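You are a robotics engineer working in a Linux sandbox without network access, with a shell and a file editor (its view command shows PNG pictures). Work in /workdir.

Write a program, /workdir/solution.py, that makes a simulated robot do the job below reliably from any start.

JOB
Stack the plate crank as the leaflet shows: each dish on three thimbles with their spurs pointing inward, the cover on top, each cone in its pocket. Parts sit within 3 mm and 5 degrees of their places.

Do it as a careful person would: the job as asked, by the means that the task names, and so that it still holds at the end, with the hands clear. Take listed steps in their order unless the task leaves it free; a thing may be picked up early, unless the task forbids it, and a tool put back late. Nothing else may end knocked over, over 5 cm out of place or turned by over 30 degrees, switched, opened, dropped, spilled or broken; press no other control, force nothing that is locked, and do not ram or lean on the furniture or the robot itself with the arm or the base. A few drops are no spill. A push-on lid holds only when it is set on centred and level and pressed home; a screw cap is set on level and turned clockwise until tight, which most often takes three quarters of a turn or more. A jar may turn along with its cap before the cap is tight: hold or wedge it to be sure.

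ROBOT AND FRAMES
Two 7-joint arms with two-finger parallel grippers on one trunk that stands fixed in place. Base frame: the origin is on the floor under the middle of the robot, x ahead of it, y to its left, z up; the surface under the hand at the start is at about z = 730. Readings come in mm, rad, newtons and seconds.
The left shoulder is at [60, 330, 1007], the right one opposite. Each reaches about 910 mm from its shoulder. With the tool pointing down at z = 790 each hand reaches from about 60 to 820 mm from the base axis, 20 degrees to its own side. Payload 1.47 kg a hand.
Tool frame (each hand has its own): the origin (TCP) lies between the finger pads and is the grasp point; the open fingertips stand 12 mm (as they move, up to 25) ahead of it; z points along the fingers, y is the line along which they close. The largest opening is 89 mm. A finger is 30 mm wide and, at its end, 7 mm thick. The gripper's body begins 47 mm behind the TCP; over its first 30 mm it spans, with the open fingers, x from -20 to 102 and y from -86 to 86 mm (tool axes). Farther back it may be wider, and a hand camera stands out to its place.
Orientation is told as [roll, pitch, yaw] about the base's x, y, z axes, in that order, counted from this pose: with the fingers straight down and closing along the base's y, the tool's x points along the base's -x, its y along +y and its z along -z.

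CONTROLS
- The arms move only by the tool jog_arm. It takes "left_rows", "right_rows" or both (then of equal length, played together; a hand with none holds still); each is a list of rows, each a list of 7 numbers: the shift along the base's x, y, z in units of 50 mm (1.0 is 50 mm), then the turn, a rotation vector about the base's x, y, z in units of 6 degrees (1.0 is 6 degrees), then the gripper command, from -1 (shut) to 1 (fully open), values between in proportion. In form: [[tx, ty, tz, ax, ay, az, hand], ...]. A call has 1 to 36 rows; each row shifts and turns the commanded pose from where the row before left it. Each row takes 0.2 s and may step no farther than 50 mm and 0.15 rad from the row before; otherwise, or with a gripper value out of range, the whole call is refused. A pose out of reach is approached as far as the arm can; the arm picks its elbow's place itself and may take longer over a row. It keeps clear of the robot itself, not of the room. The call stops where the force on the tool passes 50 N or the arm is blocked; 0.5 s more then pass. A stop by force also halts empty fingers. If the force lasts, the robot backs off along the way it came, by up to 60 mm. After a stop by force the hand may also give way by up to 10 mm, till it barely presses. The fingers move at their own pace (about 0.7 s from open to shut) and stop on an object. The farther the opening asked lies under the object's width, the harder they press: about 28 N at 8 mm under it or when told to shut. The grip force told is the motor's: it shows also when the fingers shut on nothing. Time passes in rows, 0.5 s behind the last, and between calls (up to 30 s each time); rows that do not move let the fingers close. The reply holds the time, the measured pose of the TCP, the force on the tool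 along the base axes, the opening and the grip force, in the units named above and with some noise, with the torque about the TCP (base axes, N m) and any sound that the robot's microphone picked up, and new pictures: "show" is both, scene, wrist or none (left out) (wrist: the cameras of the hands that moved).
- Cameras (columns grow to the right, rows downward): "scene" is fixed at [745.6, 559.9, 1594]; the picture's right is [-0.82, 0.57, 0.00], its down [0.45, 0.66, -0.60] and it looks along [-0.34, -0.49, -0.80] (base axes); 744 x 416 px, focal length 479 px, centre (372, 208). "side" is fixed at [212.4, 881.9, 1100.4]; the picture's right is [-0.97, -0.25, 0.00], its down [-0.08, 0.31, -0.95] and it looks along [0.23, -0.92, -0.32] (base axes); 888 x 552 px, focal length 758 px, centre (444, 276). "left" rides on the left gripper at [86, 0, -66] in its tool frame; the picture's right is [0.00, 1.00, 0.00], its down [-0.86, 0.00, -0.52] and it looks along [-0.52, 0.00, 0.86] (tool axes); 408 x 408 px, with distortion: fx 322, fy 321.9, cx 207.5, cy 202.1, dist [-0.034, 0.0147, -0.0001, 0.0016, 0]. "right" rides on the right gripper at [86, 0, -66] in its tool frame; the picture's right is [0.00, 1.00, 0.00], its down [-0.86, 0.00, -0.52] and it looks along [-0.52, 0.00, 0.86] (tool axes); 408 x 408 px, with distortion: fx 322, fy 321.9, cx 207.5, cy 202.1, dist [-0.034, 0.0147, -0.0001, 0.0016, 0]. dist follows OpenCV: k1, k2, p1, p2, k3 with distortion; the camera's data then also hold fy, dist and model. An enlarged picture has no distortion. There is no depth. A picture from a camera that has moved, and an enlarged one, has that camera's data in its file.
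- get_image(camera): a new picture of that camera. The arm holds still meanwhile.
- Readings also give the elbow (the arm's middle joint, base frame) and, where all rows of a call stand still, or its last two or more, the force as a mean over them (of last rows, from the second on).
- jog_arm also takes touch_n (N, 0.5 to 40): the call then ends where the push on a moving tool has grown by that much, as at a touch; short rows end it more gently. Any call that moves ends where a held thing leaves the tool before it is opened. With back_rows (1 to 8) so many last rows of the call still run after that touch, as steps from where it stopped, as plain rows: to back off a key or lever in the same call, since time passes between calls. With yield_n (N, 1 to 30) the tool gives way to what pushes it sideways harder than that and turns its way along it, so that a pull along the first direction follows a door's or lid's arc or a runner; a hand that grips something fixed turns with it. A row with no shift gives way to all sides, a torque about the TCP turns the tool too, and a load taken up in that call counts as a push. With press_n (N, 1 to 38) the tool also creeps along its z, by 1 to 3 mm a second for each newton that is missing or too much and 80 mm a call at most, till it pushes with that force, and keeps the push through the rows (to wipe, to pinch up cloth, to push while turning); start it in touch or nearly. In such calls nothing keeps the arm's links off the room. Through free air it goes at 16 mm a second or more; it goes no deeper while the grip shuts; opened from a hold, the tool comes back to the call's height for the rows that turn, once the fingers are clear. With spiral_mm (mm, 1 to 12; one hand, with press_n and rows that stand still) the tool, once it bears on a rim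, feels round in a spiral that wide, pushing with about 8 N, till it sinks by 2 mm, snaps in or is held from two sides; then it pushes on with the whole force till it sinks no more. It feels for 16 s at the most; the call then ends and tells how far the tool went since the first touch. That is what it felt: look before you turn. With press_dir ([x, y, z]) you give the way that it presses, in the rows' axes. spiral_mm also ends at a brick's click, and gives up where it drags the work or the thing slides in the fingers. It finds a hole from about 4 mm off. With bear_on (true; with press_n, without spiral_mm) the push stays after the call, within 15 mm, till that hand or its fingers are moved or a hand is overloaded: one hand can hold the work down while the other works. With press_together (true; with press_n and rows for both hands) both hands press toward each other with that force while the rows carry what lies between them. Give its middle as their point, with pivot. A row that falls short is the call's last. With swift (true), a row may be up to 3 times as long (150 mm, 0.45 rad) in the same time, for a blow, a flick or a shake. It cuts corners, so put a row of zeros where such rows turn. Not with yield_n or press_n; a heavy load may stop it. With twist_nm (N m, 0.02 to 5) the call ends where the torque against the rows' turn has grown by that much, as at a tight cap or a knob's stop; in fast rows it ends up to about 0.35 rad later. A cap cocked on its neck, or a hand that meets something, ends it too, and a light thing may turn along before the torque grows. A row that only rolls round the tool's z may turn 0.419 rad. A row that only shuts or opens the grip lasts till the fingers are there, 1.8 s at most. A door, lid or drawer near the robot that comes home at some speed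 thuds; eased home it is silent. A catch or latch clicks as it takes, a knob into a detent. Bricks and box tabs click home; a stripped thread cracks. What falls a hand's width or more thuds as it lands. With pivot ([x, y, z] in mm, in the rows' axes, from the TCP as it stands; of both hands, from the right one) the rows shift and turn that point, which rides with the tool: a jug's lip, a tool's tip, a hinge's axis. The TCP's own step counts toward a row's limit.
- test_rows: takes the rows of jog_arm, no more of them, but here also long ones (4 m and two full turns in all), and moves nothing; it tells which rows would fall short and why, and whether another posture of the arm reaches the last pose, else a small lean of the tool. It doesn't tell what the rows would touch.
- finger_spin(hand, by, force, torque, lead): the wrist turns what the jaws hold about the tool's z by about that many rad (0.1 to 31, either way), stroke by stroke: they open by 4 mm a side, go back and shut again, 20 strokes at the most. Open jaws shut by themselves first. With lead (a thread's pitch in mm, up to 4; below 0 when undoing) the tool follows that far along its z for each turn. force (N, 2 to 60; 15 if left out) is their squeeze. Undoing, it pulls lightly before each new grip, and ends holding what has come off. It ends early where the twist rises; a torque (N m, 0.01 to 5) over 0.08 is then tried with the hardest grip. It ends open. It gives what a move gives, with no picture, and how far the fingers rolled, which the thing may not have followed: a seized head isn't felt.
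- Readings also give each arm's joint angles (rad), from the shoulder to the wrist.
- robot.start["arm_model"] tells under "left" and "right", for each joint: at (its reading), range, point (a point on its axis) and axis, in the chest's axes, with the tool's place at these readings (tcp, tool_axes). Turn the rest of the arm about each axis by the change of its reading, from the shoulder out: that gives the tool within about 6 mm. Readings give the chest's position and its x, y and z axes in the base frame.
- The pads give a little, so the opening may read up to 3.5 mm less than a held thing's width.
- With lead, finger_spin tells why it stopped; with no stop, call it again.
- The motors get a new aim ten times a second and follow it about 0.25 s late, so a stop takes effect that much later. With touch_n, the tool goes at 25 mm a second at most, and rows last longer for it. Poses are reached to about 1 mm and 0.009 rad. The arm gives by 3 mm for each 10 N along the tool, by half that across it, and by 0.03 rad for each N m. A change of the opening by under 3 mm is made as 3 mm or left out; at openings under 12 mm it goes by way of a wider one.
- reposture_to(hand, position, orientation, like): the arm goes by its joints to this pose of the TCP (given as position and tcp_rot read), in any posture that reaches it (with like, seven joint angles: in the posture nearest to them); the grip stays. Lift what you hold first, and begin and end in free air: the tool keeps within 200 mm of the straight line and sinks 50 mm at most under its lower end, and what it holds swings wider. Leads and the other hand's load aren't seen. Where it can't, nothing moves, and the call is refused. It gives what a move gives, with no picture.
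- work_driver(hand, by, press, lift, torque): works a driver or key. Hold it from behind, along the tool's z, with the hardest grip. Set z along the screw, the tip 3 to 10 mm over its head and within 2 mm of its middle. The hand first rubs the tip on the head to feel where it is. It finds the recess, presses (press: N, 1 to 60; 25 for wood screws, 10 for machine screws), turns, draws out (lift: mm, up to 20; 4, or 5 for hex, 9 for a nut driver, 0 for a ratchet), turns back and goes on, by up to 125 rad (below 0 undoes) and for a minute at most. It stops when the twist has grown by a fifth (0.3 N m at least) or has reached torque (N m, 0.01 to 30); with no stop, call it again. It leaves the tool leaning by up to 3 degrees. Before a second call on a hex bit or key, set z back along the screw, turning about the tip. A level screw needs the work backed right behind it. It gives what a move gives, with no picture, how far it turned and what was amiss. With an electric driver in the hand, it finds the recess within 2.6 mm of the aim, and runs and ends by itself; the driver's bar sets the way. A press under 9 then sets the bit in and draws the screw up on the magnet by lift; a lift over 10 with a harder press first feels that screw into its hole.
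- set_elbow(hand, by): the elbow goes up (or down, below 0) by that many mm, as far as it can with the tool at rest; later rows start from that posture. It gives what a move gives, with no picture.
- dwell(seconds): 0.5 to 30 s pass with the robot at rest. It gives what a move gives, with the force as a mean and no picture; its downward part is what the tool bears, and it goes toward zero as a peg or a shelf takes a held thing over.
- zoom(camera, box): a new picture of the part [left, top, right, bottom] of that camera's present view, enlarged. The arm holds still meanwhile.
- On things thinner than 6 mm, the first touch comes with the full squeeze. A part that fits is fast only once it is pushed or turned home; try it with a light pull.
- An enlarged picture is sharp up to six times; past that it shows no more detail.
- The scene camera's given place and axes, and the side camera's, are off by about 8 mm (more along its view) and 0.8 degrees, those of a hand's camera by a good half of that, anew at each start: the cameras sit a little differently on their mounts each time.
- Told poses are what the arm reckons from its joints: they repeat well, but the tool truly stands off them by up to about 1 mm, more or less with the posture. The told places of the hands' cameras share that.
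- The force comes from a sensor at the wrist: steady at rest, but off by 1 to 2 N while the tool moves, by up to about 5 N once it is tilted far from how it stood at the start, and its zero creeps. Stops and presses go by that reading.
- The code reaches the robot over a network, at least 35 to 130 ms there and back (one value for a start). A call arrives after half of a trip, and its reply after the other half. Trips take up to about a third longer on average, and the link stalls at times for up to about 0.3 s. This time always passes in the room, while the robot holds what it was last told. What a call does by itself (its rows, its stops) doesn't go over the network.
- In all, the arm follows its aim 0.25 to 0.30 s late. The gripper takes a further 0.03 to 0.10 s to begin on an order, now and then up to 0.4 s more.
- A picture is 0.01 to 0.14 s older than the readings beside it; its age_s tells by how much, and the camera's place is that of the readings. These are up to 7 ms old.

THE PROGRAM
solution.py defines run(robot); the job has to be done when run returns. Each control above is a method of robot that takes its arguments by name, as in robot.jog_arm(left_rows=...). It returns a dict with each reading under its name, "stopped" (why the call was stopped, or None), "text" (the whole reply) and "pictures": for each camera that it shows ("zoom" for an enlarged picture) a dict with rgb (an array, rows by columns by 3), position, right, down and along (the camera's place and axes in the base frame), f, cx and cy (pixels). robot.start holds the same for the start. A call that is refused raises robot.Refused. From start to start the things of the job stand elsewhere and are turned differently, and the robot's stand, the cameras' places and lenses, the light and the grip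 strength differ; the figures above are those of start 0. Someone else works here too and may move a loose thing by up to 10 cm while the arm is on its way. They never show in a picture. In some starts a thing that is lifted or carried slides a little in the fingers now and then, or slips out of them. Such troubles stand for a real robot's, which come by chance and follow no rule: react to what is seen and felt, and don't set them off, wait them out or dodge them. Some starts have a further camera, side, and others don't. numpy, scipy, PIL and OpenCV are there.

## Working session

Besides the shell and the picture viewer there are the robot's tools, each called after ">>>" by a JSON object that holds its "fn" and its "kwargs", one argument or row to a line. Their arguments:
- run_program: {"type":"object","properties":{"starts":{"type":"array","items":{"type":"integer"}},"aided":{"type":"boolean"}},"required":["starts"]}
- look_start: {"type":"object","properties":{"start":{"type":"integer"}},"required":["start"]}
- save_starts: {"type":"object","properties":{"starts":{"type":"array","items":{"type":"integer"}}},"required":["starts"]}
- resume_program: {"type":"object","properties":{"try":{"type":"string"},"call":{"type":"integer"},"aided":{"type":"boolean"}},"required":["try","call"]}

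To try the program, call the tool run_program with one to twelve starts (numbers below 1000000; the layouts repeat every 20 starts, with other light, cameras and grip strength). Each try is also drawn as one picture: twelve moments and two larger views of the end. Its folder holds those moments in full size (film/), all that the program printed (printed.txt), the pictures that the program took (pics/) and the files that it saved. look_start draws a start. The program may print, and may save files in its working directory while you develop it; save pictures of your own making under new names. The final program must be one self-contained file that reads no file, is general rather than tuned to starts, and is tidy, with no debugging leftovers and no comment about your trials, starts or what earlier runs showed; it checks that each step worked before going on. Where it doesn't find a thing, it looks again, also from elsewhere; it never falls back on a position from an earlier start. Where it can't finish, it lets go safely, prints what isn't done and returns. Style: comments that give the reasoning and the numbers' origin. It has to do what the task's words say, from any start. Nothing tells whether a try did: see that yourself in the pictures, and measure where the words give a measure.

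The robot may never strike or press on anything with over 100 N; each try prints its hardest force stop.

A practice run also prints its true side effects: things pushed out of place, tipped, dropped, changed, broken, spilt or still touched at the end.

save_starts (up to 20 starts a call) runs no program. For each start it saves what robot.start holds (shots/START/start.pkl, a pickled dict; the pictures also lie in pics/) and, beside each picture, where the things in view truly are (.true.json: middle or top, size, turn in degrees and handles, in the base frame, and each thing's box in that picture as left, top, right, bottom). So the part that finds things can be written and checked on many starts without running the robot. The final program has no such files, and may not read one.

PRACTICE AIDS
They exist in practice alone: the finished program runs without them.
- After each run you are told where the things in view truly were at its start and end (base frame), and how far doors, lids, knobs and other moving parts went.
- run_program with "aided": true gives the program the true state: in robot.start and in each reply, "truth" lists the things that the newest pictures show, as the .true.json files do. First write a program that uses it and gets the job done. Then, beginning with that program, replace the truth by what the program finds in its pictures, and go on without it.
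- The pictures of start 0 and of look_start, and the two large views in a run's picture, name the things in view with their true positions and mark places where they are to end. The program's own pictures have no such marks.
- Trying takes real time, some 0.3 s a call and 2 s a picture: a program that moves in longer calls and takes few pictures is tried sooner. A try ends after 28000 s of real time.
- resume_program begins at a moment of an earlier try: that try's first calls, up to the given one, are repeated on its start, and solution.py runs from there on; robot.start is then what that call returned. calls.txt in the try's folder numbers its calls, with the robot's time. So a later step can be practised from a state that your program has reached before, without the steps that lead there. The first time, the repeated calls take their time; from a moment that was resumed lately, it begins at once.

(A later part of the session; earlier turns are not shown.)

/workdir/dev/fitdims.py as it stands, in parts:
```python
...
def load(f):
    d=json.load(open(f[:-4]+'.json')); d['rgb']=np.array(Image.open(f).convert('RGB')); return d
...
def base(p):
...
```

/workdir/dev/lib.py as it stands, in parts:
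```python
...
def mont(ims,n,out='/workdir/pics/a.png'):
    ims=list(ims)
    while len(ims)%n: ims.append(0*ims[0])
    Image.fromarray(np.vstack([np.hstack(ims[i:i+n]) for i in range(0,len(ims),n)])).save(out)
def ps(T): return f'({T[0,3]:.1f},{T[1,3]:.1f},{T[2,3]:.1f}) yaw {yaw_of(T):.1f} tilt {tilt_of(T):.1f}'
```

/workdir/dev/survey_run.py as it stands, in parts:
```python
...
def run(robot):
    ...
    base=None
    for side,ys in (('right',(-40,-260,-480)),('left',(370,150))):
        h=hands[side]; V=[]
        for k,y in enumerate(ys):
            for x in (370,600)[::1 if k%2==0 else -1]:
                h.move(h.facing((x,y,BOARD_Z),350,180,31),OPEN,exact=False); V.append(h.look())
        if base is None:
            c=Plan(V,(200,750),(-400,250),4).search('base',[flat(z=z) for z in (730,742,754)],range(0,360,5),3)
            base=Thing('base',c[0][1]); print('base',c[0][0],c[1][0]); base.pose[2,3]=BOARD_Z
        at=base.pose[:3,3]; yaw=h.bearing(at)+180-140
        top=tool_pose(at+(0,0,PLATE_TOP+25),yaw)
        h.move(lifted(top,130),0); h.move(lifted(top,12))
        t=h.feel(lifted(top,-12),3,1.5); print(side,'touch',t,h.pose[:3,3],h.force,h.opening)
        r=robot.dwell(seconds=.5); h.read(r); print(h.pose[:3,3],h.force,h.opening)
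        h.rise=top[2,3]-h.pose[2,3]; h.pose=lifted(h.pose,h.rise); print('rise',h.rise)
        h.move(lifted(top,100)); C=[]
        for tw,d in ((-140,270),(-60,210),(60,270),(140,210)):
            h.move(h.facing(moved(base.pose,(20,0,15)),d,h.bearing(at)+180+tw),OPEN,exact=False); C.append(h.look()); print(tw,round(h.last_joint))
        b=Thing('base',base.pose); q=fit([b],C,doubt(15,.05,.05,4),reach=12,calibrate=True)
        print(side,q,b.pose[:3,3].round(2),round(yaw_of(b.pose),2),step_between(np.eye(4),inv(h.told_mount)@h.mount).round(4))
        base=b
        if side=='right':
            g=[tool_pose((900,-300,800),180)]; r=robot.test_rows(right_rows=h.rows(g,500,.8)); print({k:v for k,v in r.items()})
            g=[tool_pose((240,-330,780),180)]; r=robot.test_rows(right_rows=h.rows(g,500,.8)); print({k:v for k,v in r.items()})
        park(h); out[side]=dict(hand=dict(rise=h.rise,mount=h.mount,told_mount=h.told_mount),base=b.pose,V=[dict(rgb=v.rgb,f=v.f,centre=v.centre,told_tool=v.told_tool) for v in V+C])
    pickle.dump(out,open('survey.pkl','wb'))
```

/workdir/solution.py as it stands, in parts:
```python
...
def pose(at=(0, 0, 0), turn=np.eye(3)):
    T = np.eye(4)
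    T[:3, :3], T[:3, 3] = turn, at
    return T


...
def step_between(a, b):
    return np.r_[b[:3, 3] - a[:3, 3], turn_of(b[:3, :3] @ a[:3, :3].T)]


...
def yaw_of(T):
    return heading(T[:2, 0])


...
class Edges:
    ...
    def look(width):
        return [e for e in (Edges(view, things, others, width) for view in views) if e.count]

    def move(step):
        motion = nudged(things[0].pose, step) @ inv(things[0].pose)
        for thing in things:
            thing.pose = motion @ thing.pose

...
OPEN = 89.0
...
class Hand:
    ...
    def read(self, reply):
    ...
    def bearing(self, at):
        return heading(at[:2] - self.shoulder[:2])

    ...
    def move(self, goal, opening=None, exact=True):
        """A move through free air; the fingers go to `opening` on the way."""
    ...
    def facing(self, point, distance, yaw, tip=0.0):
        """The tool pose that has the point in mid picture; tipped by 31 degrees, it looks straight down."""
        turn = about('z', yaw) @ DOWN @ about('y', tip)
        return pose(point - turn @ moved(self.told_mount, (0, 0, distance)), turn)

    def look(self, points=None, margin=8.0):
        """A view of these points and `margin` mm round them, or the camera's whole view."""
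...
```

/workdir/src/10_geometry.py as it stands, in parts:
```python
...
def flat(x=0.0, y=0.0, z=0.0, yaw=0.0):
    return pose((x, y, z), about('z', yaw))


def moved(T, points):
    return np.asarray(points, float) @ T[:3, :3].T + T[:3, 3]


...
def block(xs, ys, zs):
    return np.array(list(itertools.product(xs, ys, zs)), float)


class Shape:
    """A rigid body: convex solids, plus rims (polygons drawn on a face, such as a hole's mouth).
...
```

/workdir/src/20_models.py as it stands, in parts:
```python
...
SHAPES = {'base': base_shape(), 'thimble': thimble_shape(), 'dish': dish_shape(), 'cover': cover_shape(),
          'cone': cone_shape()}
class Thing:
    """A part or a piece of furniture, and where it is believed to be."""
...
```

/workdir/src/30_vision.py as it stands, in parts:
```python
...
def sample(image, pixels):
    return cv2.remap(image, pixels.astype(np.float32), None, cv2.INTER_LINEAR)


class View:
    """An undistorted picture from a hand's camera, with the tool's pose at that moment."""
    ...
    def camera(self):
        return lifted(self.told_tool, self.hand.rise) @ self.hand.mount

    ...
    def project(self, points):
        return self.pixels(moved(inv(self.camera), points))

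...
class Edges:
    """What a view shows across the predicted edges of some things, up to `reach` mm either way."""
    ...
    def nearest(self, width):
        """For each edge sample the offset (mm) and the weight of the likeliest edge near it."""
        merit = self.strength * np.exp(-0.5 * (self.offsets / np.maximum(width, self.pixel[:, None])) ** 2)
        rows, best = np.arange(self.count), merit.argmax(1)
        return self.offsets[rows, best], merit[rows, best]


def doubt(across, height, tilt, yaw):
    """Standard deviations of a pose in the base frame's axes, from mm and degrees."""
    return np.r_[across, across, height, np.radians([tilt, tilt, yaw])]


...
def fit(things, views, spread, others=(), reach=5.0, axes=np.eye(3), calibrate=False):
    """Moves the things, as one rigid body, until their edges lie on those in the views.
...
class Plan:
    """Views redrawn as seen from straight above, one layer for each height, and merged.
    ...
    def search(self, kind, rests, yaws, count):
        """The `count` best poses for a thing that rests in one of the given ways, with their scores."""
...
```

```bash
cd /workdir; cut -c1-420 runs/009_start20/printed.txt; cat runs/009_start20/calls.txt | cut -c1-150 | sed -n 14,24p
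```

```text
base 0.6622102611420821 0.3330810528735585
right touch True [475.9 -35.5 782.1] [ 0.1 -0.2  0.7] 0.0
[475.9 -35.5 782.1] [ 0.  -0.4  0.7] 0.0
rise 0.10000000000002274
-140 137
-60 64
60 -44
140 -125
right (np.float64(0.6688272934317847), np.float64(6587.17894385278)) [481.5  -35.99 742.  ] -179.73 [-1.7771e+00 -1.9744e+00  9.0020e-01  9.0000e-03  5.8000e-03 -1.5000e-03]
{'stopped': None, 'text': 'right hand would fall short: row 4, 5, 6 (row 4: the arm is stretched; short by 35.0 mm and 0.175 rad; no clear posture reaches the last pose from here)', 'right hand would fall short': 'row 4, 5, 6 (row 4: the arm is stretched; short by 35.0 mm and 0.175 rad; no clear posture reaches the last pose from here)', 'truth': [{'name': 'crank base', 'centre': [467.0, -35.0, 754.0], 'size': [180.0
{'stopped': None, 'text': 'every row is in reach', 'every row is in reach': '', 'truth': [{'name': 'crank base', 'centre': [467.0, -35.0, 754.0], 'size': [180.0, 187.0, 25.0], 'yaw': -90.0, 'tilt': 0, 'foot_top_z': [742.0, 767.0]}, {'name': 'kiln thimble', 'centre': [376.0, -196.0, 761.0], 'size': [22.0, 40.0, 39.0], 'yaw': 95.0, 'tilt': 0, 'foot_top_z': [742.0, 781.0]}, {'name': 'kiln thimble', 'centre': [453.0, -20
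left touch True [481.9 -35.8 782.2] [-0.3 -0.3  0.2] 0.0
[482.  -35.8 782.2] [-0.2 -0.3  0.1] 0.0
rise 8.667782628890564e-05
-140 -136
-60 -63
60 44
140 121
left (np.float64(0.6359631750932062), np.float64(6547.211166200377)) [480.91 -33.61 742.  ] -179.67 [-1.1115e+00 -1.5120e-01 -2.0063e+00 -1.3000e-03  3.1000e-03 -2.5000e-03]
14 25.5 s jog_arm
15 26.9 s jog_arm
16 29.5 s jog_arm
17 30.6 s dwell
18 32.0 s jog_arm
19 33.3 s jog_arm
20 33.4 s zoom
21 36.2 s jog_arm
22 36.3 s zoom
23 40.1 s jog_arm
24 40.2 s zoom
```

```bash
cd /workdir; python3 - <<'E'
s=open('dev/survey_run.py').read()
a=s.index("        if side=='right':\n            g="); b=s.index("        park(h); out[side]")
s=s[:a]+"        h.move(h.facing((750,base.pose[1,3]+h.sign*90,860),420,0 if 0 else h.bearing(np.array([500,base.pose[1,3]]))+h.sign*35,-12),OPEN,exact=False); C.append(h.look())\n"+s[b:]
s=s.replace("; print(tw,round(h.last_joint))","").replace("; print(side,'touch',t,h.pose[:3,3],h.force,h.opening)","").replace("        r=robot.dwell(seconds=.5); h.read(r); print(h.pose[:3,3],h.force,h.opening)\n","")
s=s.replace("; print('rise',h.rise)","").replace("print(side,q,b.pose[:3,3].round(2),round(yaw_of(b.pose),2),step_between(np.eye(4),inv(h.told_mount)@h.mount).round(4))","print(side,round(h.rise,1),round(q[0],2),b.pose[:2,3].round(1),round(yaw_of(b.pose),1))").replace("; print('base',c[0][0],c[1][0])","")
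open('dev/survey_run.py','w').write(s)
E
cat src/[0-4]*.py dev/survey_run.py > solution.py; python3 -c "import solution"
```

```text
(no output)
```

>>> {"fn": "run_program", "kwargs": {
  "starts": [22,23,24,26,27,30,31,32,34,37,38,39],
  "aided": true
}}

```text
start 22: the program ran to its end; ended at 95 s after 51 calls; force stops 0; side effects: none; picture: runs/010_start22/film.png
truly, at the start (base frame, mm): crank base middle [417.0, -185.0, 754.0], turned -90.0 degrees; kiln thimble middle [319.0, -329.0, 761.0], turned 140.0 degrees; kiln thimble middle [430.0, -365.0, 761.0], turned 27.0 degrees; kiln thimble middle [498.0, -370.0, 761.0], turned 96.0 degrees; glazed dish middle [285.0, 110.0, 750.0], turned 180.0 degrees; kiln thimble middle [327.0, -419.0, 761.0], turned 106.0 degrees; kiln thimble middle [405.0, -424.0, 761.0], turned 143.0 degrees; kiln thimble middle [478.0, -423.0, 761.0], turned 130.0 degrees; glazed dish middle [465.0, 5.0, 750.0], turned -90.0 degrees; kiln thimble middle [625.0, -480.0, 761.0], turned -79.0 degrees; kiln thimble middle [323.0, -556.0, 761.0], turned 140.0 degrees; kiln thimble middle [463.0, -492.0, 761.0], turned -158.0 degrees; glazed dish middle [340.0, 5.0, 750.0], turned -90.0 degrees; kiln thimble middle [588.0, -575.0, 761.0], turned -109.0 degrees; kiln thimble middle [330.0, -471.0, 761.0], turned 49.0 degrees; kiln thimble middle [452.0, -576.0, 761.0], turned 177.0 degrees
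truly, at the end (base frame, mm): crank base middle [417.0, -185.0, 754.0], turned -90.0 degrees; kiln thimble middle [319.0, -329.0, 761.0], turned 140.0 degrees; kiln thimble middle [430.0, -365.0, 761.0], turned 27.0 degrees; kiln thimble middle [498.0, -370.0, 761.0], turned 96.0 degrees; glazed dish middle [285.0, 110.0, 750.0], turned 180.0 degrees; kiln thimble middle [327.0, -419.0, 761.0], turned 106.0 degrees; kiln thimble middle [405.0, -424.0, 761.0], turned 143.0 degrees; kiln thimble middle [478.0, -423.0, 761.0], turned 130.0 degrees; glazed dish middle [465.0, 5.0, 750.0], turned -90.0 degrees; kiln thimble middle [625.0, -480.0, 761.0], turned -79.0 degrees; kiln thimble middle [323.0, -556.0, 761.0], turned 140.0 degrees; kiln thimble middle [463.0, -492.0, 761.0], turned -158.0 degrees; glazed dish middle [340.0, 5.0, 750.0], turned -90.0 degrees; kiln thimble middle [588.0, -575.0, 761.0], turned -109.0 degrees; kiln thimble middle [330.0, -471.0, 761.0], turned 49.0 degrees; kiln thimble middle [452.0, -576.0, 761.0], turned 177.0 degrees
right 0.1 0.63 [ 430.6 -184.8] 179.5
left 1.1 0.65 [ 431.  -182.8] -179.9

start 23: the program ran to its end; ended at 96 s after 52 calls; force stops 0; side effects: none; picture: runs/010_start23/film.png
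truly, at the start (base frame, mm): crank base middle [454.0, -104.0, 754.0], turned -7.0 degrees; kiln thimble middle [355.0, -343.0, 761.0], turned 145.0 degrees; kiln thimble middle [374.0, -284.0, 761.0], turned 82.0 degrees; kiln thimble middle [597.0, -171.0, 761.0], turned -117.0 degrees; glazed dish middle [382.0, 233.0, 750.0], turned 90.0 degrees; kiln thimble middle [406.0, -359.0, 761.0], turned -7.0 degrees; kiln thimble middle [476.0, -363.0, 761.0], turned 12.0 degrees; kiln thimble middle [535.0, -302.0, 761.0], turned 143.0 degrees; glazed dish middle [524.0, 59.0, 750.0], turned -91.0 degrees; kiln thimble middle [374.0, -436.0, 761.0], turned 116.0 degrees; kiln thimble middle [506.0, -439.0, 761.0], turned 172.0 degrees; kiln thimble middle [627.0, -540.0, 761.0], turned 152.0 degrees; glazed dish middle [399.0, 62.0, 750.0], turned -91.0 degrees; kiln thimble middle [556.0, -435.0, 761.0], turned 161.0 degrees; kiln thimble middle [662.0, -460.0, 761.0], turned -104.0 degrees; kiln thimble middle [340.0, -515.0, 761.0], turned 163.0 degrees
truly, at the end (base frame, mm): crank base middle [454.0, -104.0, 754.0], turned -7.0 degrees; kiln thimble middle [355.0, -343.0, 761.0], turned 145.0 degrees; kiln thimble middle [374.0, -284.0, 761.0], turned 82.0 degrees; kiln thimble middle [597.0, -171.0, 761.0], turned -117.0 degrees; glazed dish middle [382.0, 233.0, 750.0], turned 90.0 degrees; kiln thimble middle [406.0, -359.0, 761.0], turned -7.0 degrees; kiln thimble middle [476.0, -363.0, 761.0], turned 12.0 degrees; kiln thimble middle [535.0, -302.0, 761.0], turned 143.0 degrees; glazed dish middle [524.0, 59.0, 750.0], turned -91.0 degrees; kiln thimble middle [374.0, -436.0, 761.0], turned 116.0 degrees; kiln thimble middle [506.0, -439.0,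 761.0], turned 172.0 degrees; kiln thimble middle [627.0, -540.0, 761.0], turned 152.0 degrees; glazed dish middle [399.0, 62.0, 750.0], turned -91.0 degrees; kiln thimble middle [556.0, -435.0, 761.0], turned 161.0 degrees; kiln thimble middle [662.0, -460.0, 761.0], turned -104.0 degrees; kiln thimble middle [340.0, -515.0, 761.0], turned 163.0 degrees
right 0.0 0.64 [455.6 -89.1] -96.9
left -0.0 0.64 [455.4 -90.3] -97.2

start 24: the program ran to its end; ended at 97 s after 52 calls; force stops 0; side effects: none; picture: runs/010_start24/film.png
truly, at the start (base frame, mm): crank base middle [495.0, -96.0, 754.0], turned 21.0 degrees; kiln thimble middle [426.0, -246.0, 761.0], turned 95.0 degrees; kiln thimble middle [637.0, -69.0, 761.0], turned -178.0 degrees; kiln thimble middle [585.0, -320.0, 761.0], turned -168.0 degrees; glazed dish middle [431.0, 301.0, 750.0], turned 8.0 degrees; kiln thimble middle [647.0, -296.0, 761.0], turned -119.0 degrees; kiln thimble middle [501.0, -282.0, 761.0], turned 172.0 degrees; kiln thimble middle [483.0, -339.0, 761.0], turned 157.0 degrees; glazed dish middle [565.0, 105.0, 750.0], turned -90.0 degrees; kiln thimble middle [411.0, -376.0, 761.0], turned 151.0 degrees; kiln thimble middle [507.0, -405.0, 761.0], turned 103.0 degrees; kiln thimble middle [558.0, -412.0, 761.0], turned -169.0 degrees; glazed dish middle [440.0, 105.0, 750.0], turned -90.0 degrees; kiln thimble middle [411.0, -472.0, 761.0], turned -132.0 degrees; kiln thimble middle [652.0, -350.0, 761.0], turned -140.0 degrees; kiln thimble middle [602.0, -437.0, 761.0], turned -169.0 degrees
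truly, at the end (base frame, mm): crank base middle [495.0, -96.0, 754.0], turned 21.0 degrees; kiln thimble middle [426.0, -246.0, 761.0], turned 95.0 degrees; kiln thimble middle [637.0, -69.0, 761.0], turned -178.0 degrees; kiln thimble middle [585.0, -320.0, 761.0], turned -168.0 degrees; glazed dish middle [431.0, 301.0, 750.0], turned 8.0 degrees; kiln thimble middle [647.0, -296.0, 761.0], turned -119.0 degrees; kiln thimble middle [501.0, -282.0, 761.0], turned 172.0 degrees; kiln thimble middle [483.0, -339.0, 761.0], turned 157.0 degrees; glazed dish middle [565.0, 105.0, 750.0], turned -90.0 degrees; kiln thimble middle [411.0, -376.0, 761.0], turned 151.0 degrees; kiln thimble middle [507.0, -405.0, 761.0], turned 103.0 degrees; kiln thimble middle [558.0, -412.0, 761.0], turned -169.0 degrees; glazed dish middle [440.0, 105.0, 750.0], turned -90.0 degrees; kiln thimble middle [411.0, -472.0, 761.0], turned -132.0 degrees; kiln thimble middle [652.0, -350.0, 761.0], turned -140.0 degrees; kiln thimble middle [602.0, -437.0, 761.0], turned -168.0 degrees
right -0.3 0.65 [490.6 -82.1] -69.1
left -0.0 0.63 [491.9 -81.2] -69.2

start 26: the program ran to its end; ended at 97 s after 52 calls; force stops 0; side effects: none; picture: runs/010_start26/film.png
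truly, at the start (base frame, mm): crank base middle [417.0, -85.0, 754.0], turned -90.0 degrees; kiln thimble middle [322.0, -270.0, 761.0], turned -113.0 degrees; kiln thimble middle [410.0, -226.0, 761.0], turned -128.0 degrees; kiln thimble middle [481.0, -220.0, 761.0], turned 55.0 degrees; glazed dish middle [327.0, 261.0, 750.0], turned 134.0 degrees; kiln thimble middle [421.0, -328.0, 761.0], turned -107.0 degrees; kiln thimble middle [544.0, -178.0, 761.0], turned -154.0 degrees; kiln thimble middle [495.0, -301.0, 761.0], turned 134.0 degrees; glazed dish middle [590.0, 43.0, 750.0], turned 23.0 degrees; kiln thimble middle [288.0, -433.0, 761.0], turned 153.0 degrees; kiln thimble middle [400.0, -408.0, 761.0], turned 79.0 degrees; kiln thimble middle [308.0, -364.0, 761.0], turned 46.0 degrees; glazed dish middle [340.0, 105.0, 750.0], turned -90.0 degrees; kiln thimble middle [323.0, -491.0, 761.0], turned -164.0 degrees; kiln thimble middle [402.0, -465.0, 761.0], turned 115.0 degrees; kiln thimble middle [548.0, -460.0, 761.0], turned 58.0 degrees
truly, at the end (base frame, mm): crank base middle [417.0, -85.0, 754.0], turned -90.0 degrees; kiln thimble middle [322.0, -270.0, 761.0], turned -113.0 degrees; kiln thimble middle [410.0, -226.0, 761.0], turned -128.0 degrees; kiln thimble middle [481.0, -220.0, 761.0], turned 55.0 degrees; glazed dish middle [327.0, 261.0, 750.0], turned 134.0 degrees; kiln thimble middle [421.0, -328.0, 761.0], turned -107.0 degrees; kiln thimble middle [544.0, -178.0, 761.0], turned -154.0 degrees; kiln thimble middle [495.0, -301.0, 761.0], turned 134.0 degrees; glazed dish middle [590.0, 43.0, 750.0], turned 23.0 degrees; kiln thimble middle [288.0, -433.0, 761.0], turned 153.0 degrees; kiln thimble middle [400.0,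 -408.0, 761.0], turned 79.0 degrees; kiln thimble middle [308.0, -364.0, 761.0], turned 46.0 degrees; glazed dish middle [340.0, 105.0, 750.0], turned -90.0 degrees; kiln thimble middle [323.0, -491.0, 761.0], turned -164.0 degrees; kiln thimble middle [402.0, -465.0, 761.0], turned 115.0 degrees; kiln thimble middle [548.0, -460.0, 761.0], turned 58.0 degrees
right 0.0 0.65 [431.  -84.9] -179.8
left -0.3 0.65 [430.1 -84.3] 179.5

start 27: the program ran to its end; ended at 98 s after 52 calls; force stops 0; side effects: none; picture: runs/010_start27/film.png
truly, at the start (base frame, mm): crank base middle [542.0, -58.0, 754.0], turned -176.0 degrees; kiln thimble middle [403.0, -33.0, 761.0], turned 156.0 degrees; kiln thimble middle [359.0, -205.0, 761.0], turned 56.0 degrees; kiln thimble middle [426.0, -235.0, 761.0], turned 15.0 degrees; glazed dish middle [390.0, 235.0, 750.0], turned -90.0 degrees; kiln thimble middle [354.0, -97.0, 761.0], turned 4.0 degrees; kiln thimble middle [515.0, -243.0, 761.0], turned 91.0 degrees; kiln thimble middle [401.0, -143.0, 761.0], turned 173.0 degrees; glazed dish middle [515.0, 105.0, 750.0], turned -90.0 degrees; kiln thimble middle [381.0, -377.0, 761.0], turned 162.0 degrees; kiln thimble middle [491.0, -492.0, 761.0], turned 162.0 degrees; kiln thimble middle [654.0, -387.0, 761.0], turned 95.0 degrees; glazed dish middle [390.0, 105.0, 750.0], turned -90.0 degrees; kiln thimble middle [404.0, -481.0, 761.0], turned 178.0 degrees; kiln thimble middle [514.0, -346.0, 761.0], turned 18.0 degrees; kiln thimble middle [559.0, -433.0, 761.0], turned -160.0 degrees
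truly, at the end (base frame, mm): crank base middle [542.0, -58.0, 754.0], turned -176.0 degrees; kiln thimble middle [403.0, -33.0, 761.0], turned 156.0 degrees; kiln thimble middle [359.0, -205.0, 761.0], turned 56.0 degrees; kiln thimble middle [426.0, -235.0, 761.0], turned 15.0 degrees; glazed dish middle [390.0, 235.0, 750.0], turned -90.0 degrees; kiln thimble middle [354.0, -97.0, 761.0], turned 4.0 degrees; kiln thimble middle [515.0, -243.0, 761.0], turned 91.0 degrees; kiln thimble middle [401.0, -143.0, 761.0], turned 173.0 degrees; glazed dish middle [515.0, 105.0, 750.0], turned -90.0 degrees; kiln thimble middle [381.0, -377.0, 761.0], turned 162.0 degrees; kiln thimble middle [491.0, -492.0, 761.0], turned 162.0 degrees; kiln thimble middle [654.0, -387.0, 761.0], turned 95.0 degrees; glazed dish middle [390.0, 105.0, 750.0], turned -90.0 degrees; kiln thimble middle [404.0, -481.0, 761.0], turned 178.0 degrees; kiln thimble middle [514.0, -346.0, 761.0], turned 18.0 degrees; kiln thimble middle [559.0, -433.0, 761.0], turned -160.0 degrees
right 0.4 0.67 [543.6 -73.1] 94.6
left 0.8 0.66 [541.6 -72.1] 94.4

start 30: the program ran to its end; ended at 95 s after 51 calls; force stops 0; side effects: none; picture: runs/010_start30/film.png
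truly, at the start (base frame, mm): crank base middle [367.0, -41.0, 754.0], turned -91.0 degrees; kiln thimble middle [270.0, -215.0, 761.0], turned -25.0 degrees; kiln thimble middle [488.0, -154.0, 761.0], turned 168.0 degrees; kiln thimble middle [442.0, -174.0, 761.0], turned -165.0 degrees; glazed dish middle [268.0, 301.0, 750.0], turned 54.0 degrees; kiln thimble middle [273.0, -274.0, 761.0], turned 105.0 degrees; kiln thimble middle [332.0, -272.0, 761.0], turned 84.0 degrees; kiln thimble middle [470.0, -263.0, 761.0], turned 29.0 degrees; glazed dish middle [418.0, 148.0, 750.0], turned -91.0 degrees; kiln thimble middle [260.0, -365.0, 761.0], turned 28.0 degrees; kiln thimble middle [322.0, -393.0, 761.0], turned 70.0 degrees; kiln thimble middle [558.0, -329.0, 761.0], turned -128.0 degrees; glazed dish middle [293.0, 150.0, 750.0], turned -91.0 degrees; kiln thimble middle [395.0, -300.0, 761.0], turned 2.0 degrees; kiln thimble middle [562.0, -398.0, 761.0], turned -106.0 degrees; kiln thimble middle [432.0, -363.0, 761.0], turned 112.0 degrees
truly, at the end (base frame, mm): crank base middle [367.0, -41.0, 754.0], turned -91.0 degrees; kiln thimble middle [270.0, -215.0, 761.0], turned -25.0 degrees; kiln thimble middle [488.0, -154.0, 761.0], turned 168.0 degrees; kiln thimble middle [442.0, -174.0, 761.0], turned -165.0 degrees; glazed dish middle [268.0, 301.0, 750.0], turned 54.0 degrees; kiln thimble middle [273.0, -274.0, 761.0], turned 105.0 degrees; kiln thimble middle [332.0, -272.0, 761.0], turned 84.0 degrees; kiln thimble middle [470.0, -263.0, 761.0], turned 29.0 degrees; glazed dish middle [418.0, 148.0, 750.0], turned -91.0 degrees; kiln thimble middle [260.0, -365.0, 761.0], turned 28.0 degrees; kiln thimble middle [322.0, -393.0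, 761.0], turned 70.0 degrees; kiln thimble middle [558.0, -329.0, 761.0], turned -128.0 degrees; glazed dish middle [293.0, 150.0, 750.0], turned -91.0 degrees; kiln thimble middle [395.0, -300.0, 761.0], turned 2.0 degrees; kiln thimble middle [562.0, -398.0, 761.0], turned -106.0 degrees; kiln thimble middle [432.0, -363.0, 761.0], turned 112.0 degrees
right 0.4 0.66 [381.2 -41.6] 178.8
left 0.2 0.62 [381.2 -42.5] 178.8

start 31: the program ran to its end; ended at 97 s after 52 calls; force stops 0; side effects: none; picture: runs/010_start31/film.png
truly, at the start (base frame, mm): crank base middle [551.0, -88.0, 754.0], turned 16.0 degrees; kiln thimble middle [444.0, -255.0, 761.0], turned 44.0 degrees; kiln thimble middle [506.0, -250.0, 761.0], turned 133.0 degrees; kiln thimble middle [563.0, -260.0, 761.0], turned -31.0 degrees; glazed dish middle [390.0, 294.0, 750.0], turned 133.0 degrees; kiln thimble middle [400.0, -176.0, 761.0], turned 167.0 degrees; kiln thimble middle [508.0, -323.0, 761.0], turned 144.0 degrees; kiln thimble middle [582.0, -320.0, 761.0], turned 131.0 degrees; glazed dish middle [560.0, 107.0, 750.0], turned -89.0 degrees; kiln thimble middle [460.0, -394.0, 761.0], turned 52.0 degrees; kiln thimble middle [535.0, -400.0, 761.0], turned 11.0 degrees; kiln thimble middle [691.0, -468.0, 761.0], turned -101.0 degrees; glazed dish middle [435.0, 105.0, 750.0], turned -89.0 degrees; kiln thimble middle [387.0, -346.0, 761.0], turned 103.0 degrees; kiln thimble middle [585.0, -412.0, 761.0], turned 127.0 degrees; kiln thimble middle [551.0, -493.0, 761.0], turned 164.0 degrees
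truly, at the end (base frame, mm): crank base middle [551.0, -88.0, 754.0], turned 16.0 degrees; kiln thimble middle [444.0, -255.0, 761.0], turned 44.0 degrees; kiln thimble middle [506.0, -250.0, 761.0], turned 133.0 degrees; kiln thimble middle [563.0, -260.0, 761.0], turned -31.0 degrees; glazed dish middle [390.0, 294.0, 750.0], turned 133.0 degrees; kiln thimble middle [400.0, -176.0, 761.0], turned 167.0 degrees; kiln thimble middle [508.0, -323.0, 761.0], turned 144.0 degrees; kiln thimble middle [582.0, -320.0, 761.0], turned 131.0 degrees; glazed dish middle [560.0, 107.0, 750.0], turned -89.0 degrees; kiln thimble middle [460.0, -394.0, 761.0], turned 52.0 degrees; kiln thimble middle [535.0, -400.0, 761.0], turned 11.0 degrees; kiln thimble middle [691.0, -468.0, 761.0], turned -101.0 degrees; glazed dish middle [435.0, 105.0, 750.0], turned -89.0 degrees; kiln thimble middle [387.0, -346.0, 761.0], turned 103.0 degrees; kiln thimble middle [585.0, -412.0, 761.0], turned 127.0 degrees; kiln thimble middle [551.0, -493.0, 761.0], turned 164.0 degrees
right 0.1 0.65 [547.2 -73.8] -73.4
left 0.3 0.58 [544.5 -73. ] -74.5

start 32: the program ran to its end; ended at 96 s after 51 calls; force stops 0; side effects: none; picture: runs/010_start32/film.png
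truly, at the start (base frame, mm): crank base middle [336.0, -126.0, 754.0], turned -4.0 degrees; kiln thimble middle [276.0, -296.0, 761.0], turned 95.0 degrees; kiln thimble middle [354.0, -305.0, 761.0], turned -53.0 degrees; kiln thimble middle [447.0, -353.0, 761.0], turned 65.0 degrees; glazed dish middle [292.0, 251.0, 750.0], turned -92.0 degrees; kiln thimble middle [276.0, -369.0, 761.0], turned 106.0 degrees; kiln thimble middle [351.0, -373.0, 761.0], turned -92.0 degrees; kiln thimble middle [463.0, -254.0, 761.0], turned 96.0 degrees; glazed dish middle [543.0, 0.0, 750.0], turned 71.0 degrees; kiln thimble middle [234.0, -441.0, 761.0], turned 12.0 degrees; kiln thimble middle [383.0, -458.0, 761.0], turned 48.0 degrees; kiln thimble middle [462.0, -445.0, 761.0], turned 72.0 degrees; glazed dish middle [334.0, 55.0, 750.0], turned 89.0 degrees; kiln thimble middle [297.0, -527.0, 761.0], turned 49.0 degrees; kiln thimble middle [483.0, -534.0, 761.0], turned 3.0 degrees; kiln thimble middle [562.0, -400.0, 761.0], turned -88.0 degrees
truly, at the end (base frame, mm): crank base middle [336.0, -126.0, 754.0], turned -4.0 degrees; kiln thimble middle [276.0, -296.0, 761.0], turned 95.0 degrees; kiln thimble middle [354.0, -305.0, 761.0], turned -53.0 degrees; kiln thimble middle [447.0, -353.0, 761.0], turned 65.0 degrees; glazed dish middle [292.0, 251.0, 750.0], turned -92.0 degrees; kiln thimble middle [276.0, -369.0, 761.0], turned 106.0 degrees; kiln thimble middle [351.0, -373.0, 761.0], turned -92.0 degrees; kiln thimble middle [463.0, -254.0, 761.0], turned 96.0 degrees; glazed dish middle [543.0, 0.0, 750.0], turned 71.0 degrees; kiln thimble middle [234.0, -441.0, 761.0], turned 12.0 degrees; kiln thimble middle [383.0, -458.0, 761.0], turned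 48.0 degrees; kiln thimble middle [462.0, -445.0, 761.0], turned 72.0 degrees; glazed dish middle [334.0, 55.0, 750.0], turned 89.0 degrees; kiln thimble middle [297.0, -527.0, 761.0], turned 49.0 degrees; kiln thimble middle [483.0, -534.0, 761.0], turned 3.0 degrees; kiln thimble middle [562.0, -400.0, 761.0], turned -88.0 degrees
right -0.3 0.65 [ 337.  -111.3] -94.0
left -0.3 0.61 [ 337.3 -112.6] -93.8

start 34: the program ran to its end; ended at 97 s after 52 calls; force stops 0; side effects: none; picture: runs/010_start34/film.png
truly, at the start (base frame, mm): crank base middle [417.0, -35.0, 754.0], turned -90.0 degrees; kiln thimble middle [296.0, -151.0, 761.0], turned 172.0 degrees; kiln thimble middle [403.0, -201.0, 761.0], turned 132.0 degrees; kiln thimble middle [520.0, -203.0, 761.0], turned -40.0 degrees; glazed dish middle [340.0, 285.0, 750.0], turned -90.0 degrees; kiln thimble middle [372.0, -277.0, 761.0], turned -25.0 degrees; kiln thimble middle [512.0, -154.0, 761.0], turned -82.0 degrees; kiln thimble middle [478.0, -273.0, 761.0], turned 130.0 degrees; glazed dish middle [366.0, 152.0, 750.0], turned 52.0 degrees; kiln thimble middle [328.0, -395.0, 761.0], turned -40.0 degrees; kiln thimble middle [613.0, -371.0, 761.0], turned 12.0 degrees; kiln thimble middle [417.0, -354.0, 761.0], turned -36.0 degrees; glazed dish middle [591.0, 79.0, 750.0], turned 95.0 degrees; kiln thimble middle [469.0, -412.0, 761.0], turned 56.0 degrees; kiln thimble middle [409.0, -430.0, 761.0], turned -36.0 degrees; kiln thimble middle [555.0, -367.0, 761.0], turned 95.0 degrees
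truly, at the end (base frame, mm): crank base middle [417.0, -35.0, 754.0], turned -90.0 degrees; kiln thimble middle [296.0, -151.0, 761.0], turned 172.0 degrees; kiln thimble middle [403.0, -201.0, 761.0], turned 132.0 degrees; kiln thimble middle [520.0, -203.0, 761.0], turned -40.0 degrees; glazed dish middle [340.0, 285.0, 750.0], turned -90.0 degrees; kiln thimble middle [372.0, -277.0, 761.0], turned -25.0 degrees; kiln thimble middle [512.0, -154.0, 761.0], turned -82.0 degrees; kiln thimble middle [478.0, -273.0, 761.0], turned 130.0 degrees; glazed dish middle [366.0, 152.0, 750.0], turned 52.0 degrees; kiln thimble middle [328.0, -395.0, 761.0], turned -40.0 degrees; kiln thimble middle [613.0, -371.0, 761.0], turned 12.0 degrees; kiln thimble middle [417.0, -354.0, 761.0], turned -36.0 degrees; glazed dish middle [591.0, 79.0, 750.0], turned 95.0 degrees; kiln thimble middle [469.0, -412.0, 761.0], turned 56.0 degrees; kiln thimble middle [409.0, -430.0, 761.0], turned -36.0 degrees; kiln thimble middle [555.0, -367.0, 761.0], turned 95.0 degrees
right 0.1 0.65 [429.9 -34.7] 180.0
left 0.3 0.65 [431.9 -33.7] -179.6

start 37: the program ran to its end; ended at 98 s after 52 calls; force stops 0; side effects: none; picture: runs/010_start37/film.png
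truly, at the start (base frame, mm): crank base middle [466.0, -35.0, 754.0], turned -90.0 degrees; kiln thimble middle [376.0, -196.0, 761.0], turned 95.0 degrees; kiln thimble middle [455.0, -189.0, 761.0], turned -148.0 degrees; kiln thimble middle [553.0, -213.0, 761.0], turned -105.0 degrees; glazed dish middle [344.0, 335.0, 750.0], turned 11.0 degrees; kiln thimble middle [601.0, -126.0, 761.0], turned -85.0 degrees; kiln thimble middle [455.0, -274.0, 761.0], turned 143.0 degrees; kiln thimble middle [512.0, -276.0, 761.0], turned -163.0 degrees; glazed dish middle [515.0, 155.0, 750.0], turned -90.0 degrees; kiln thimble middle [339.0, -301.0, 761.0], turned -22.0 degrees; kiln thimble middle [467.0, -377.0, 761.0], turned 59.0 degrees; kiln thimble middle [619.0, -445.0, 761.0], turned -88.0 degrees; glazed dish middle [381.0, 150.0, 750.0], turned -111.0 degrees; kiln thimble middle [422.0, -449.0, 761.0], turned 171.0 degrees; kiln thimble middle [670.0, -303.0, 761.0], turned -161.0 degrees; kiln thimble middle [418.0, -347.0, 761.0], turned 173.0 degrees
truly, at the end (base frame, mm): crank base middle [467.0, -35.0, 754.0], turned -90.0 degrees; kiln thimble middle [376.0, -196.0, 761.0], turned 95.0 degrees; kiln thimble middle [455.0, -189.0, 761.0], turned -148.0 degrees; kiln thimble middle [553.0, -213.0, 761.0], turned -105.0 degrees; glazed dish middle [344.0, 335.0, 750.0], turned 11.0 degrees; kiln thimble middle [601.0, -126.0, 761.0], turned -85.0 degrees; kiln thimble middle [455.0, -274.0, 761.0], turned 143.0 degrees; kiln thimble middle [512.0, -276.0, 761.0], turned -163.0 degrees; glazed dish middle [515.0, 155.0, 750.0], turned -90.0 degrees; kiln thimble middle [339.0, -301.0, 761.0], turned -22.0 degrees; kiln thimble middle [467.0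, -377.0, 761.0], turned 59.0 degrees; kiln thimble middle [619.0, -445.0, 761.0], turned -88.0 degrees; glazed dish middle [381.0, 150.0, 750.0], turned -111.0 degrees; kiln thimble middle [422.0, -449.0, 761.0], turned 171.0 degrees; kiln thimble middle [670.0, -303.0, 761.0], turned -161.0 degrees; kiln thimble middle [418.0, -347.0, 761.0], turned 173.0 degrees
right -0.1 0.65 [479.9 -33.8] -179.7
left -0.1 0.65 [481.3 -35.8] -179.7

start 38: the program ran to its end; ended at 95 s after 52 calls; force stops 0; side effects: none; picture: runs/010_start38/film.png
truly, at the start (base frame, mm): crank base middle [516.0, 15.0, 754.0], turned -90.0 degrees; kiln thimble middle [397.0, 126.0, 761.0], turned 3.0 degrees; kiln thimble middle [518.0, -206.0, 761.0], turned 133.0 degrees; kiln thimble middle [415.0, -158.0, 761.0], turned 4.0 degrees; glazed dish middle [441.0, 357.0, 750.0], turned -19.0 degrees; kiln thimble middle [648.0, -107.0, 761.0], turned -66.0 degrees; kiln thimble middle [649.0, -8.0, 761.0], turned -77.0 degrees; kiln thimble middle [633.0, -222.0, 761.0], turned 58.0 degrees; glazed dish middle [686.0, 124.0, 750.0], turned 30.0 degrees; kiln thimble middle [410.0, -316.0, 761.0], turned -78.0 degrees; kiln thimble middle [457.0, -248.0, 761.0], turned 105.0 degrees; kiln thimble middle [616.0, -332.0, 761.0], turned 64.0 degrees; glazed dish middle [440.0, 205.0, 750.0], turned -90.0 degrees; kiln thimble middle [625.0, -387.0, 761.0], turned 174.0 degrees; kiln thimble middle [502.0, -365.0, 761.0], turned 115.0 degrees; kiln thimble middle [518.0, -265.0, 761.0], turned 46.0 degrees
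truly, at the end (base frame, mm): crank base middle [516.0, 15.0, 754.0], turned -90.0 degrees; kiln thimble middle [397.0, 126.0, 761.0], turned 3.0 degrees; kiln thimble middle [518.0, -206.0, 761.0], turned 133.0 degrees; kiln thimble middle [415.0, -158.0, 761.0], turned 4.0 degrees; glazed dish middle [441.0, 357.0, 750.0], turned -19.0 degrees; kiln thimble middle [648.0, -107.0, 761.0], turned -66.0 degrees; kiln thimble middle [649.0, -8.0, 761.0], turned -77.0 degrees; kiln thimble middle [633.0, -222.0, 761.0], turned 58.0 degrees; glazed dish middle [686.0, 124.0, 750.0], turned 30.0 degrees; kiln thimble middle [410.0, -316.0, 761.0], turned -78.0 degrees; kiln thimble middle [457.0, -248.0, 761.0], turned 105.0 degrees; kiln thimble middle [616.0, -332.0, 761.0], turned 64.0 degrees; glazed dish middle [440.0, 205.0, 750.0], turned -90.0 degrees; kiln thimble middle [625.0, -387.0, 761.0], turned 174.0 degrees; kiln thimble middle [502.0, -365.0, 761.0], turned 115.0 degrees; kiln thimble middle [518.0, -265.0, 761.0], turned 46.0 degrees
right -0.7 0.65 [531.6  14.5] 179.1
left 0.3 0.64 [530.5  15.8] 179.9

start 39: the program ran to its end; ended at 100 s after 51 calls; force stops 0; side effects: none; picture: runs/010_start39/film.png
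truly, at the start (base frame, mm): crank base middle [369.0, -137.0, 754.0], turned -89.0 degrees; kiln thimble middle [261.0, -317.0, 761.0], turned 126.0 degrees; kiln thimble middle [365.0, -272.0, 761.0], turned -91.0 degrees; kiln thimble middle [421.0, -329.0, 761.0], turned -59.0 degrees; glazed dish middle [308.0, 217.0, 750.0], turned 175.0 degrees; kiln thimble middle [281.0, -372.0, 761.0], turned 107.0 degrees; kiln thimble middle [357.0, -355.0, 761.0], turned 136.0 degrees; kiln thimble middle [470.0, -375.0, 761.0], turned -4.0 degrees; glazed dish middle [416.0, 54.0, 750.0], turned -89.0 degrees; kiln thimble middle [283.0, -446.0, 761.0], turned 118.0 degrees; kiln thimble middle [357.0, -443.0, 761.0], turned 105.0 degrees; kiln thimble middle [469.0, -444.0, 761.0], turned -153.0 degrees; glazed dish middle [293.0, 61.0, 750.0], turned -92.0 degrees; kiln thimble middle [284.0, -519.0, 761.0], turned 129.0 degrees; kiln thimble middle [354.0, -509.0, 761.0], turned 151.0 degrees; kiln thimble middle [458.0, -524.0, 761.0], turned -169.0 degrees
truly, at the end (base frame, mm): crank base middle [369.0, -137.0, 754.0], turned -89.0 degrees; kiln thimble middle [261.0, -317.0, 761.0], turned 126.0 degrees; kiln thimble middle [365.0, -272.0, 761.0], turned -91.0 degrees; kiln thimble middle [421.0, -329.0, 761.0], turned -59.0 degrees; glazed dish middle [308.0, 217.0, 750.0], turned 175.0 degrees; kiln thimble middle [281.0, -372.0, 761.0], turned 107.0 degrees; kiln thimble middle [357.0, -355.0, 761.0], turned 136.0 degrees; kiln thimble middle [470.0, -375.0, 761.0], turned -4.0 degrees; glazed dish middle [416.0, 54.0, 750.0], turned -89.0 degrees; kiln thimble middle [283.0, -446.0, 761.0], turned 118.0 degrees; kiln thimble middle [357.0, -443.0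, 761.0], turned 105.0 degrees; kiln thimble middle [469.0, -444.0, 761.0], turned -153.0 degrees; glazed dish middle [293.0, 61.0, 750.0], turned -92.0 degrees; kiln thimble middle [284.0, -519.0, 761.0], turned 129.0 degrees; kiln thimble middle [354.0, -509.0, 761.0], turned 151.0 degrees; kiln thimble middle [458.0, -524.0, 761.0], turned -169.0 degrees
right -0.2 0.66 [ 384.  -137.4] -180.0
left 0.0 0.64 [ 383.6 -135.7] -179.8
```

```bash
cd /workdir; cat >> dev/lib.py <<'E'
class FakeHand:
    def __init__(s,d): s.__dict__.update(d); s.opening=89; s.mount_doubt=1.5
def mkview(h,v):
    C=v['told_tool']@h.told_mount
    return View(h,dict(rgb=v['rgb'],f=v['f'],cx=v['centre'][0]+.5,cy=v['centre'][1]+.5,position=C[:3,3],right=C[:3,0],down=C[:3,1],along=C[:3,2]))
SURV=[22,23,24,26,27,30,31,32,34,37,38,39]
def survey(s):
    d=pickle.load(open(glob.glob(f'/workdir/runs/010_start{s}/survey.pkl')[0],'rb')); out={}
    off=d['right']['base'][:3,3]-d['left']['base'][:3,3]
    for side,n in (('right',6),('left',4)):
        h=FakeHand(d[side]['hand'])
        if side=='left':
            for v in d[side]['V']: v['told_tool']=pose(off)@v['told_tool']
        V=[mkview(h,v) for v in d[side]['V']]; out[side]=V[:n]; out[side+'_cal']=V[n:n+4]; out[side+'_leaf']=V[-1]
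    out['base']=Thing('base',d['right']['base']); out['all']=out['right']+out['left']; return out
def mosaic(views,z=750,xs=(180,850),ys=(-700,560)):
    X,Y=np.meshgrid(np.arange(xs[1],xs[0],-1.),np.arange(ys[1],ys[0],-1.),indexing='ij'); P=np.stack([X,Y,0*X+z],-1)
    best=np.full(X.shape,1e9); out=np.zeros(X.shape+(3,),np.uint8)
    for v in views:
        uv=v.project(P); d=np.where(sample(v.usable,uv)>.99,norm(P-v.camera[:3,3],axis=-1),1e10); m=d<best; out[m]=sample(v.rgb,uv)[m]; best[m]=d[m]
    return out
E
cat > dev/t2.py <<'E'
exec(open('/workdir/dev/lib.py').read())
SHAPES['board']=Shape([block((-170,170),(-450,450),(0,12))],step=8)
ims=[]
for s in SURV:
    D=survey(s); V=D['all']; t0=time.time()
    c=Plan(V,(200,800),(-700,560),4).search('board',[flat(z=730)],np.arange(-6,6.1,.75),2)
    b=Thing('board',c[0][1]); q=fit([b],V,doubt(8,.05,.01,1),reach=8)
    e=[]
    for k,(a,b2) in enumerate((((-170,-400),(-170,400)),((170,-400),(170,400)),((-150,-450),(150,-450)),((-150,450),(150,450)))):
        o=[];m=[]
        for v in V:
            E=Edges(v,[b],(),12)
            if not E.count: continue
            L=moved(inv(b.pose),E.points); sel=(L[:,2]>11)&(abs(L[:,0 if k<2 else 1]-a[0 if k<2 else 1])<1); of,me=E.nearest(6); g=E.slope@b.pose[:3,0 if k<2 else 1]
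            o+=list((of/g)[sel&(me>.3)])
        e.append(round(float(np.median(o)),1) if len(o)>5 else None)
    print(s,np.round([c[0][0],c[1][0],q[0]],2),ps(b.pose),e,'%.1fs'%(time.time()-t0))
    ims+=[D['right_leaf'].rgb]
mont(ims,4)
E
python3 dev/t2.py
```

```text
22 [0.66 0.56 0.63] (450.8,-195.0,730.0) yaw 0.1 tilt 0.0 [0.2, 0.0, None, -0.3] 0.2s
23 [0.78 0.62 0.59] (505.2,-140.5,730.0) yaw -1.5 tilt 0.0 [-0.6, 0.4, 7.0, -0.2] 0.2s
24 [0.77 0.66 0.62] (550.8,-92.5,730.0) yaw -0.1 tilt 0.0 [0.0, 0.0, 4.5, -0.8] 0.2s
26 [0.71 0.64 0.51] (451.0,-93.5,730.0) yaw -0.1 tilt 0.0 [-0.2, 0.9, None, -0.2] 0.2s
27 [0.7  0.63 0.56] (501.4,-93.8,730.0) yaw -0.0 tilt 0.0 [-0.2, 0.6, 5.1, -0.1] 0.2s
30 [0.69 0.58 0.61] (400.9,-30.5,729.8) yaw -1.0 tilt 0.0 [1.2, 0.2, -0.1, -0.2] 0.2s
31 [0.68 0.61 0.51] (549.9,-73.1,729.8) yaw 1.2 tilt 0.0 [0.5, 0.1, -0.0, 1.2] 0.2s
32 [0.74 0.61 0.57] (400.5,-144.3,729.7) yaw 0.0 tilt 0.0 [0.7, -0.0, 0.2, -0.8] 0.2s
34 [0.64 0.56 0.53] (449.8,-27.2,730.0) yaw 0.0 tilt 0.0 [0.1, 0.1, 2.3, None] 0.2s
37 [0.65 0.58 0.59] (500.5,-43.5,730.1) yaw 0.0 tilt 0.0 [-0.3, 0.6, None, -0.1] 0.2s
38 [0.71 0.62 0.47] (551.5,4.2,729.8) yaw 0.1 tilt 0.0 [0.0, -0.2, None, 0.0] 0.2s
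39 [0.81 0.69 0.63] (403.6,-146.6,729.8) yaw 0.4 tilt 0.0 [0.8, -0.2, 1.3, -0.4] 0.2s
```

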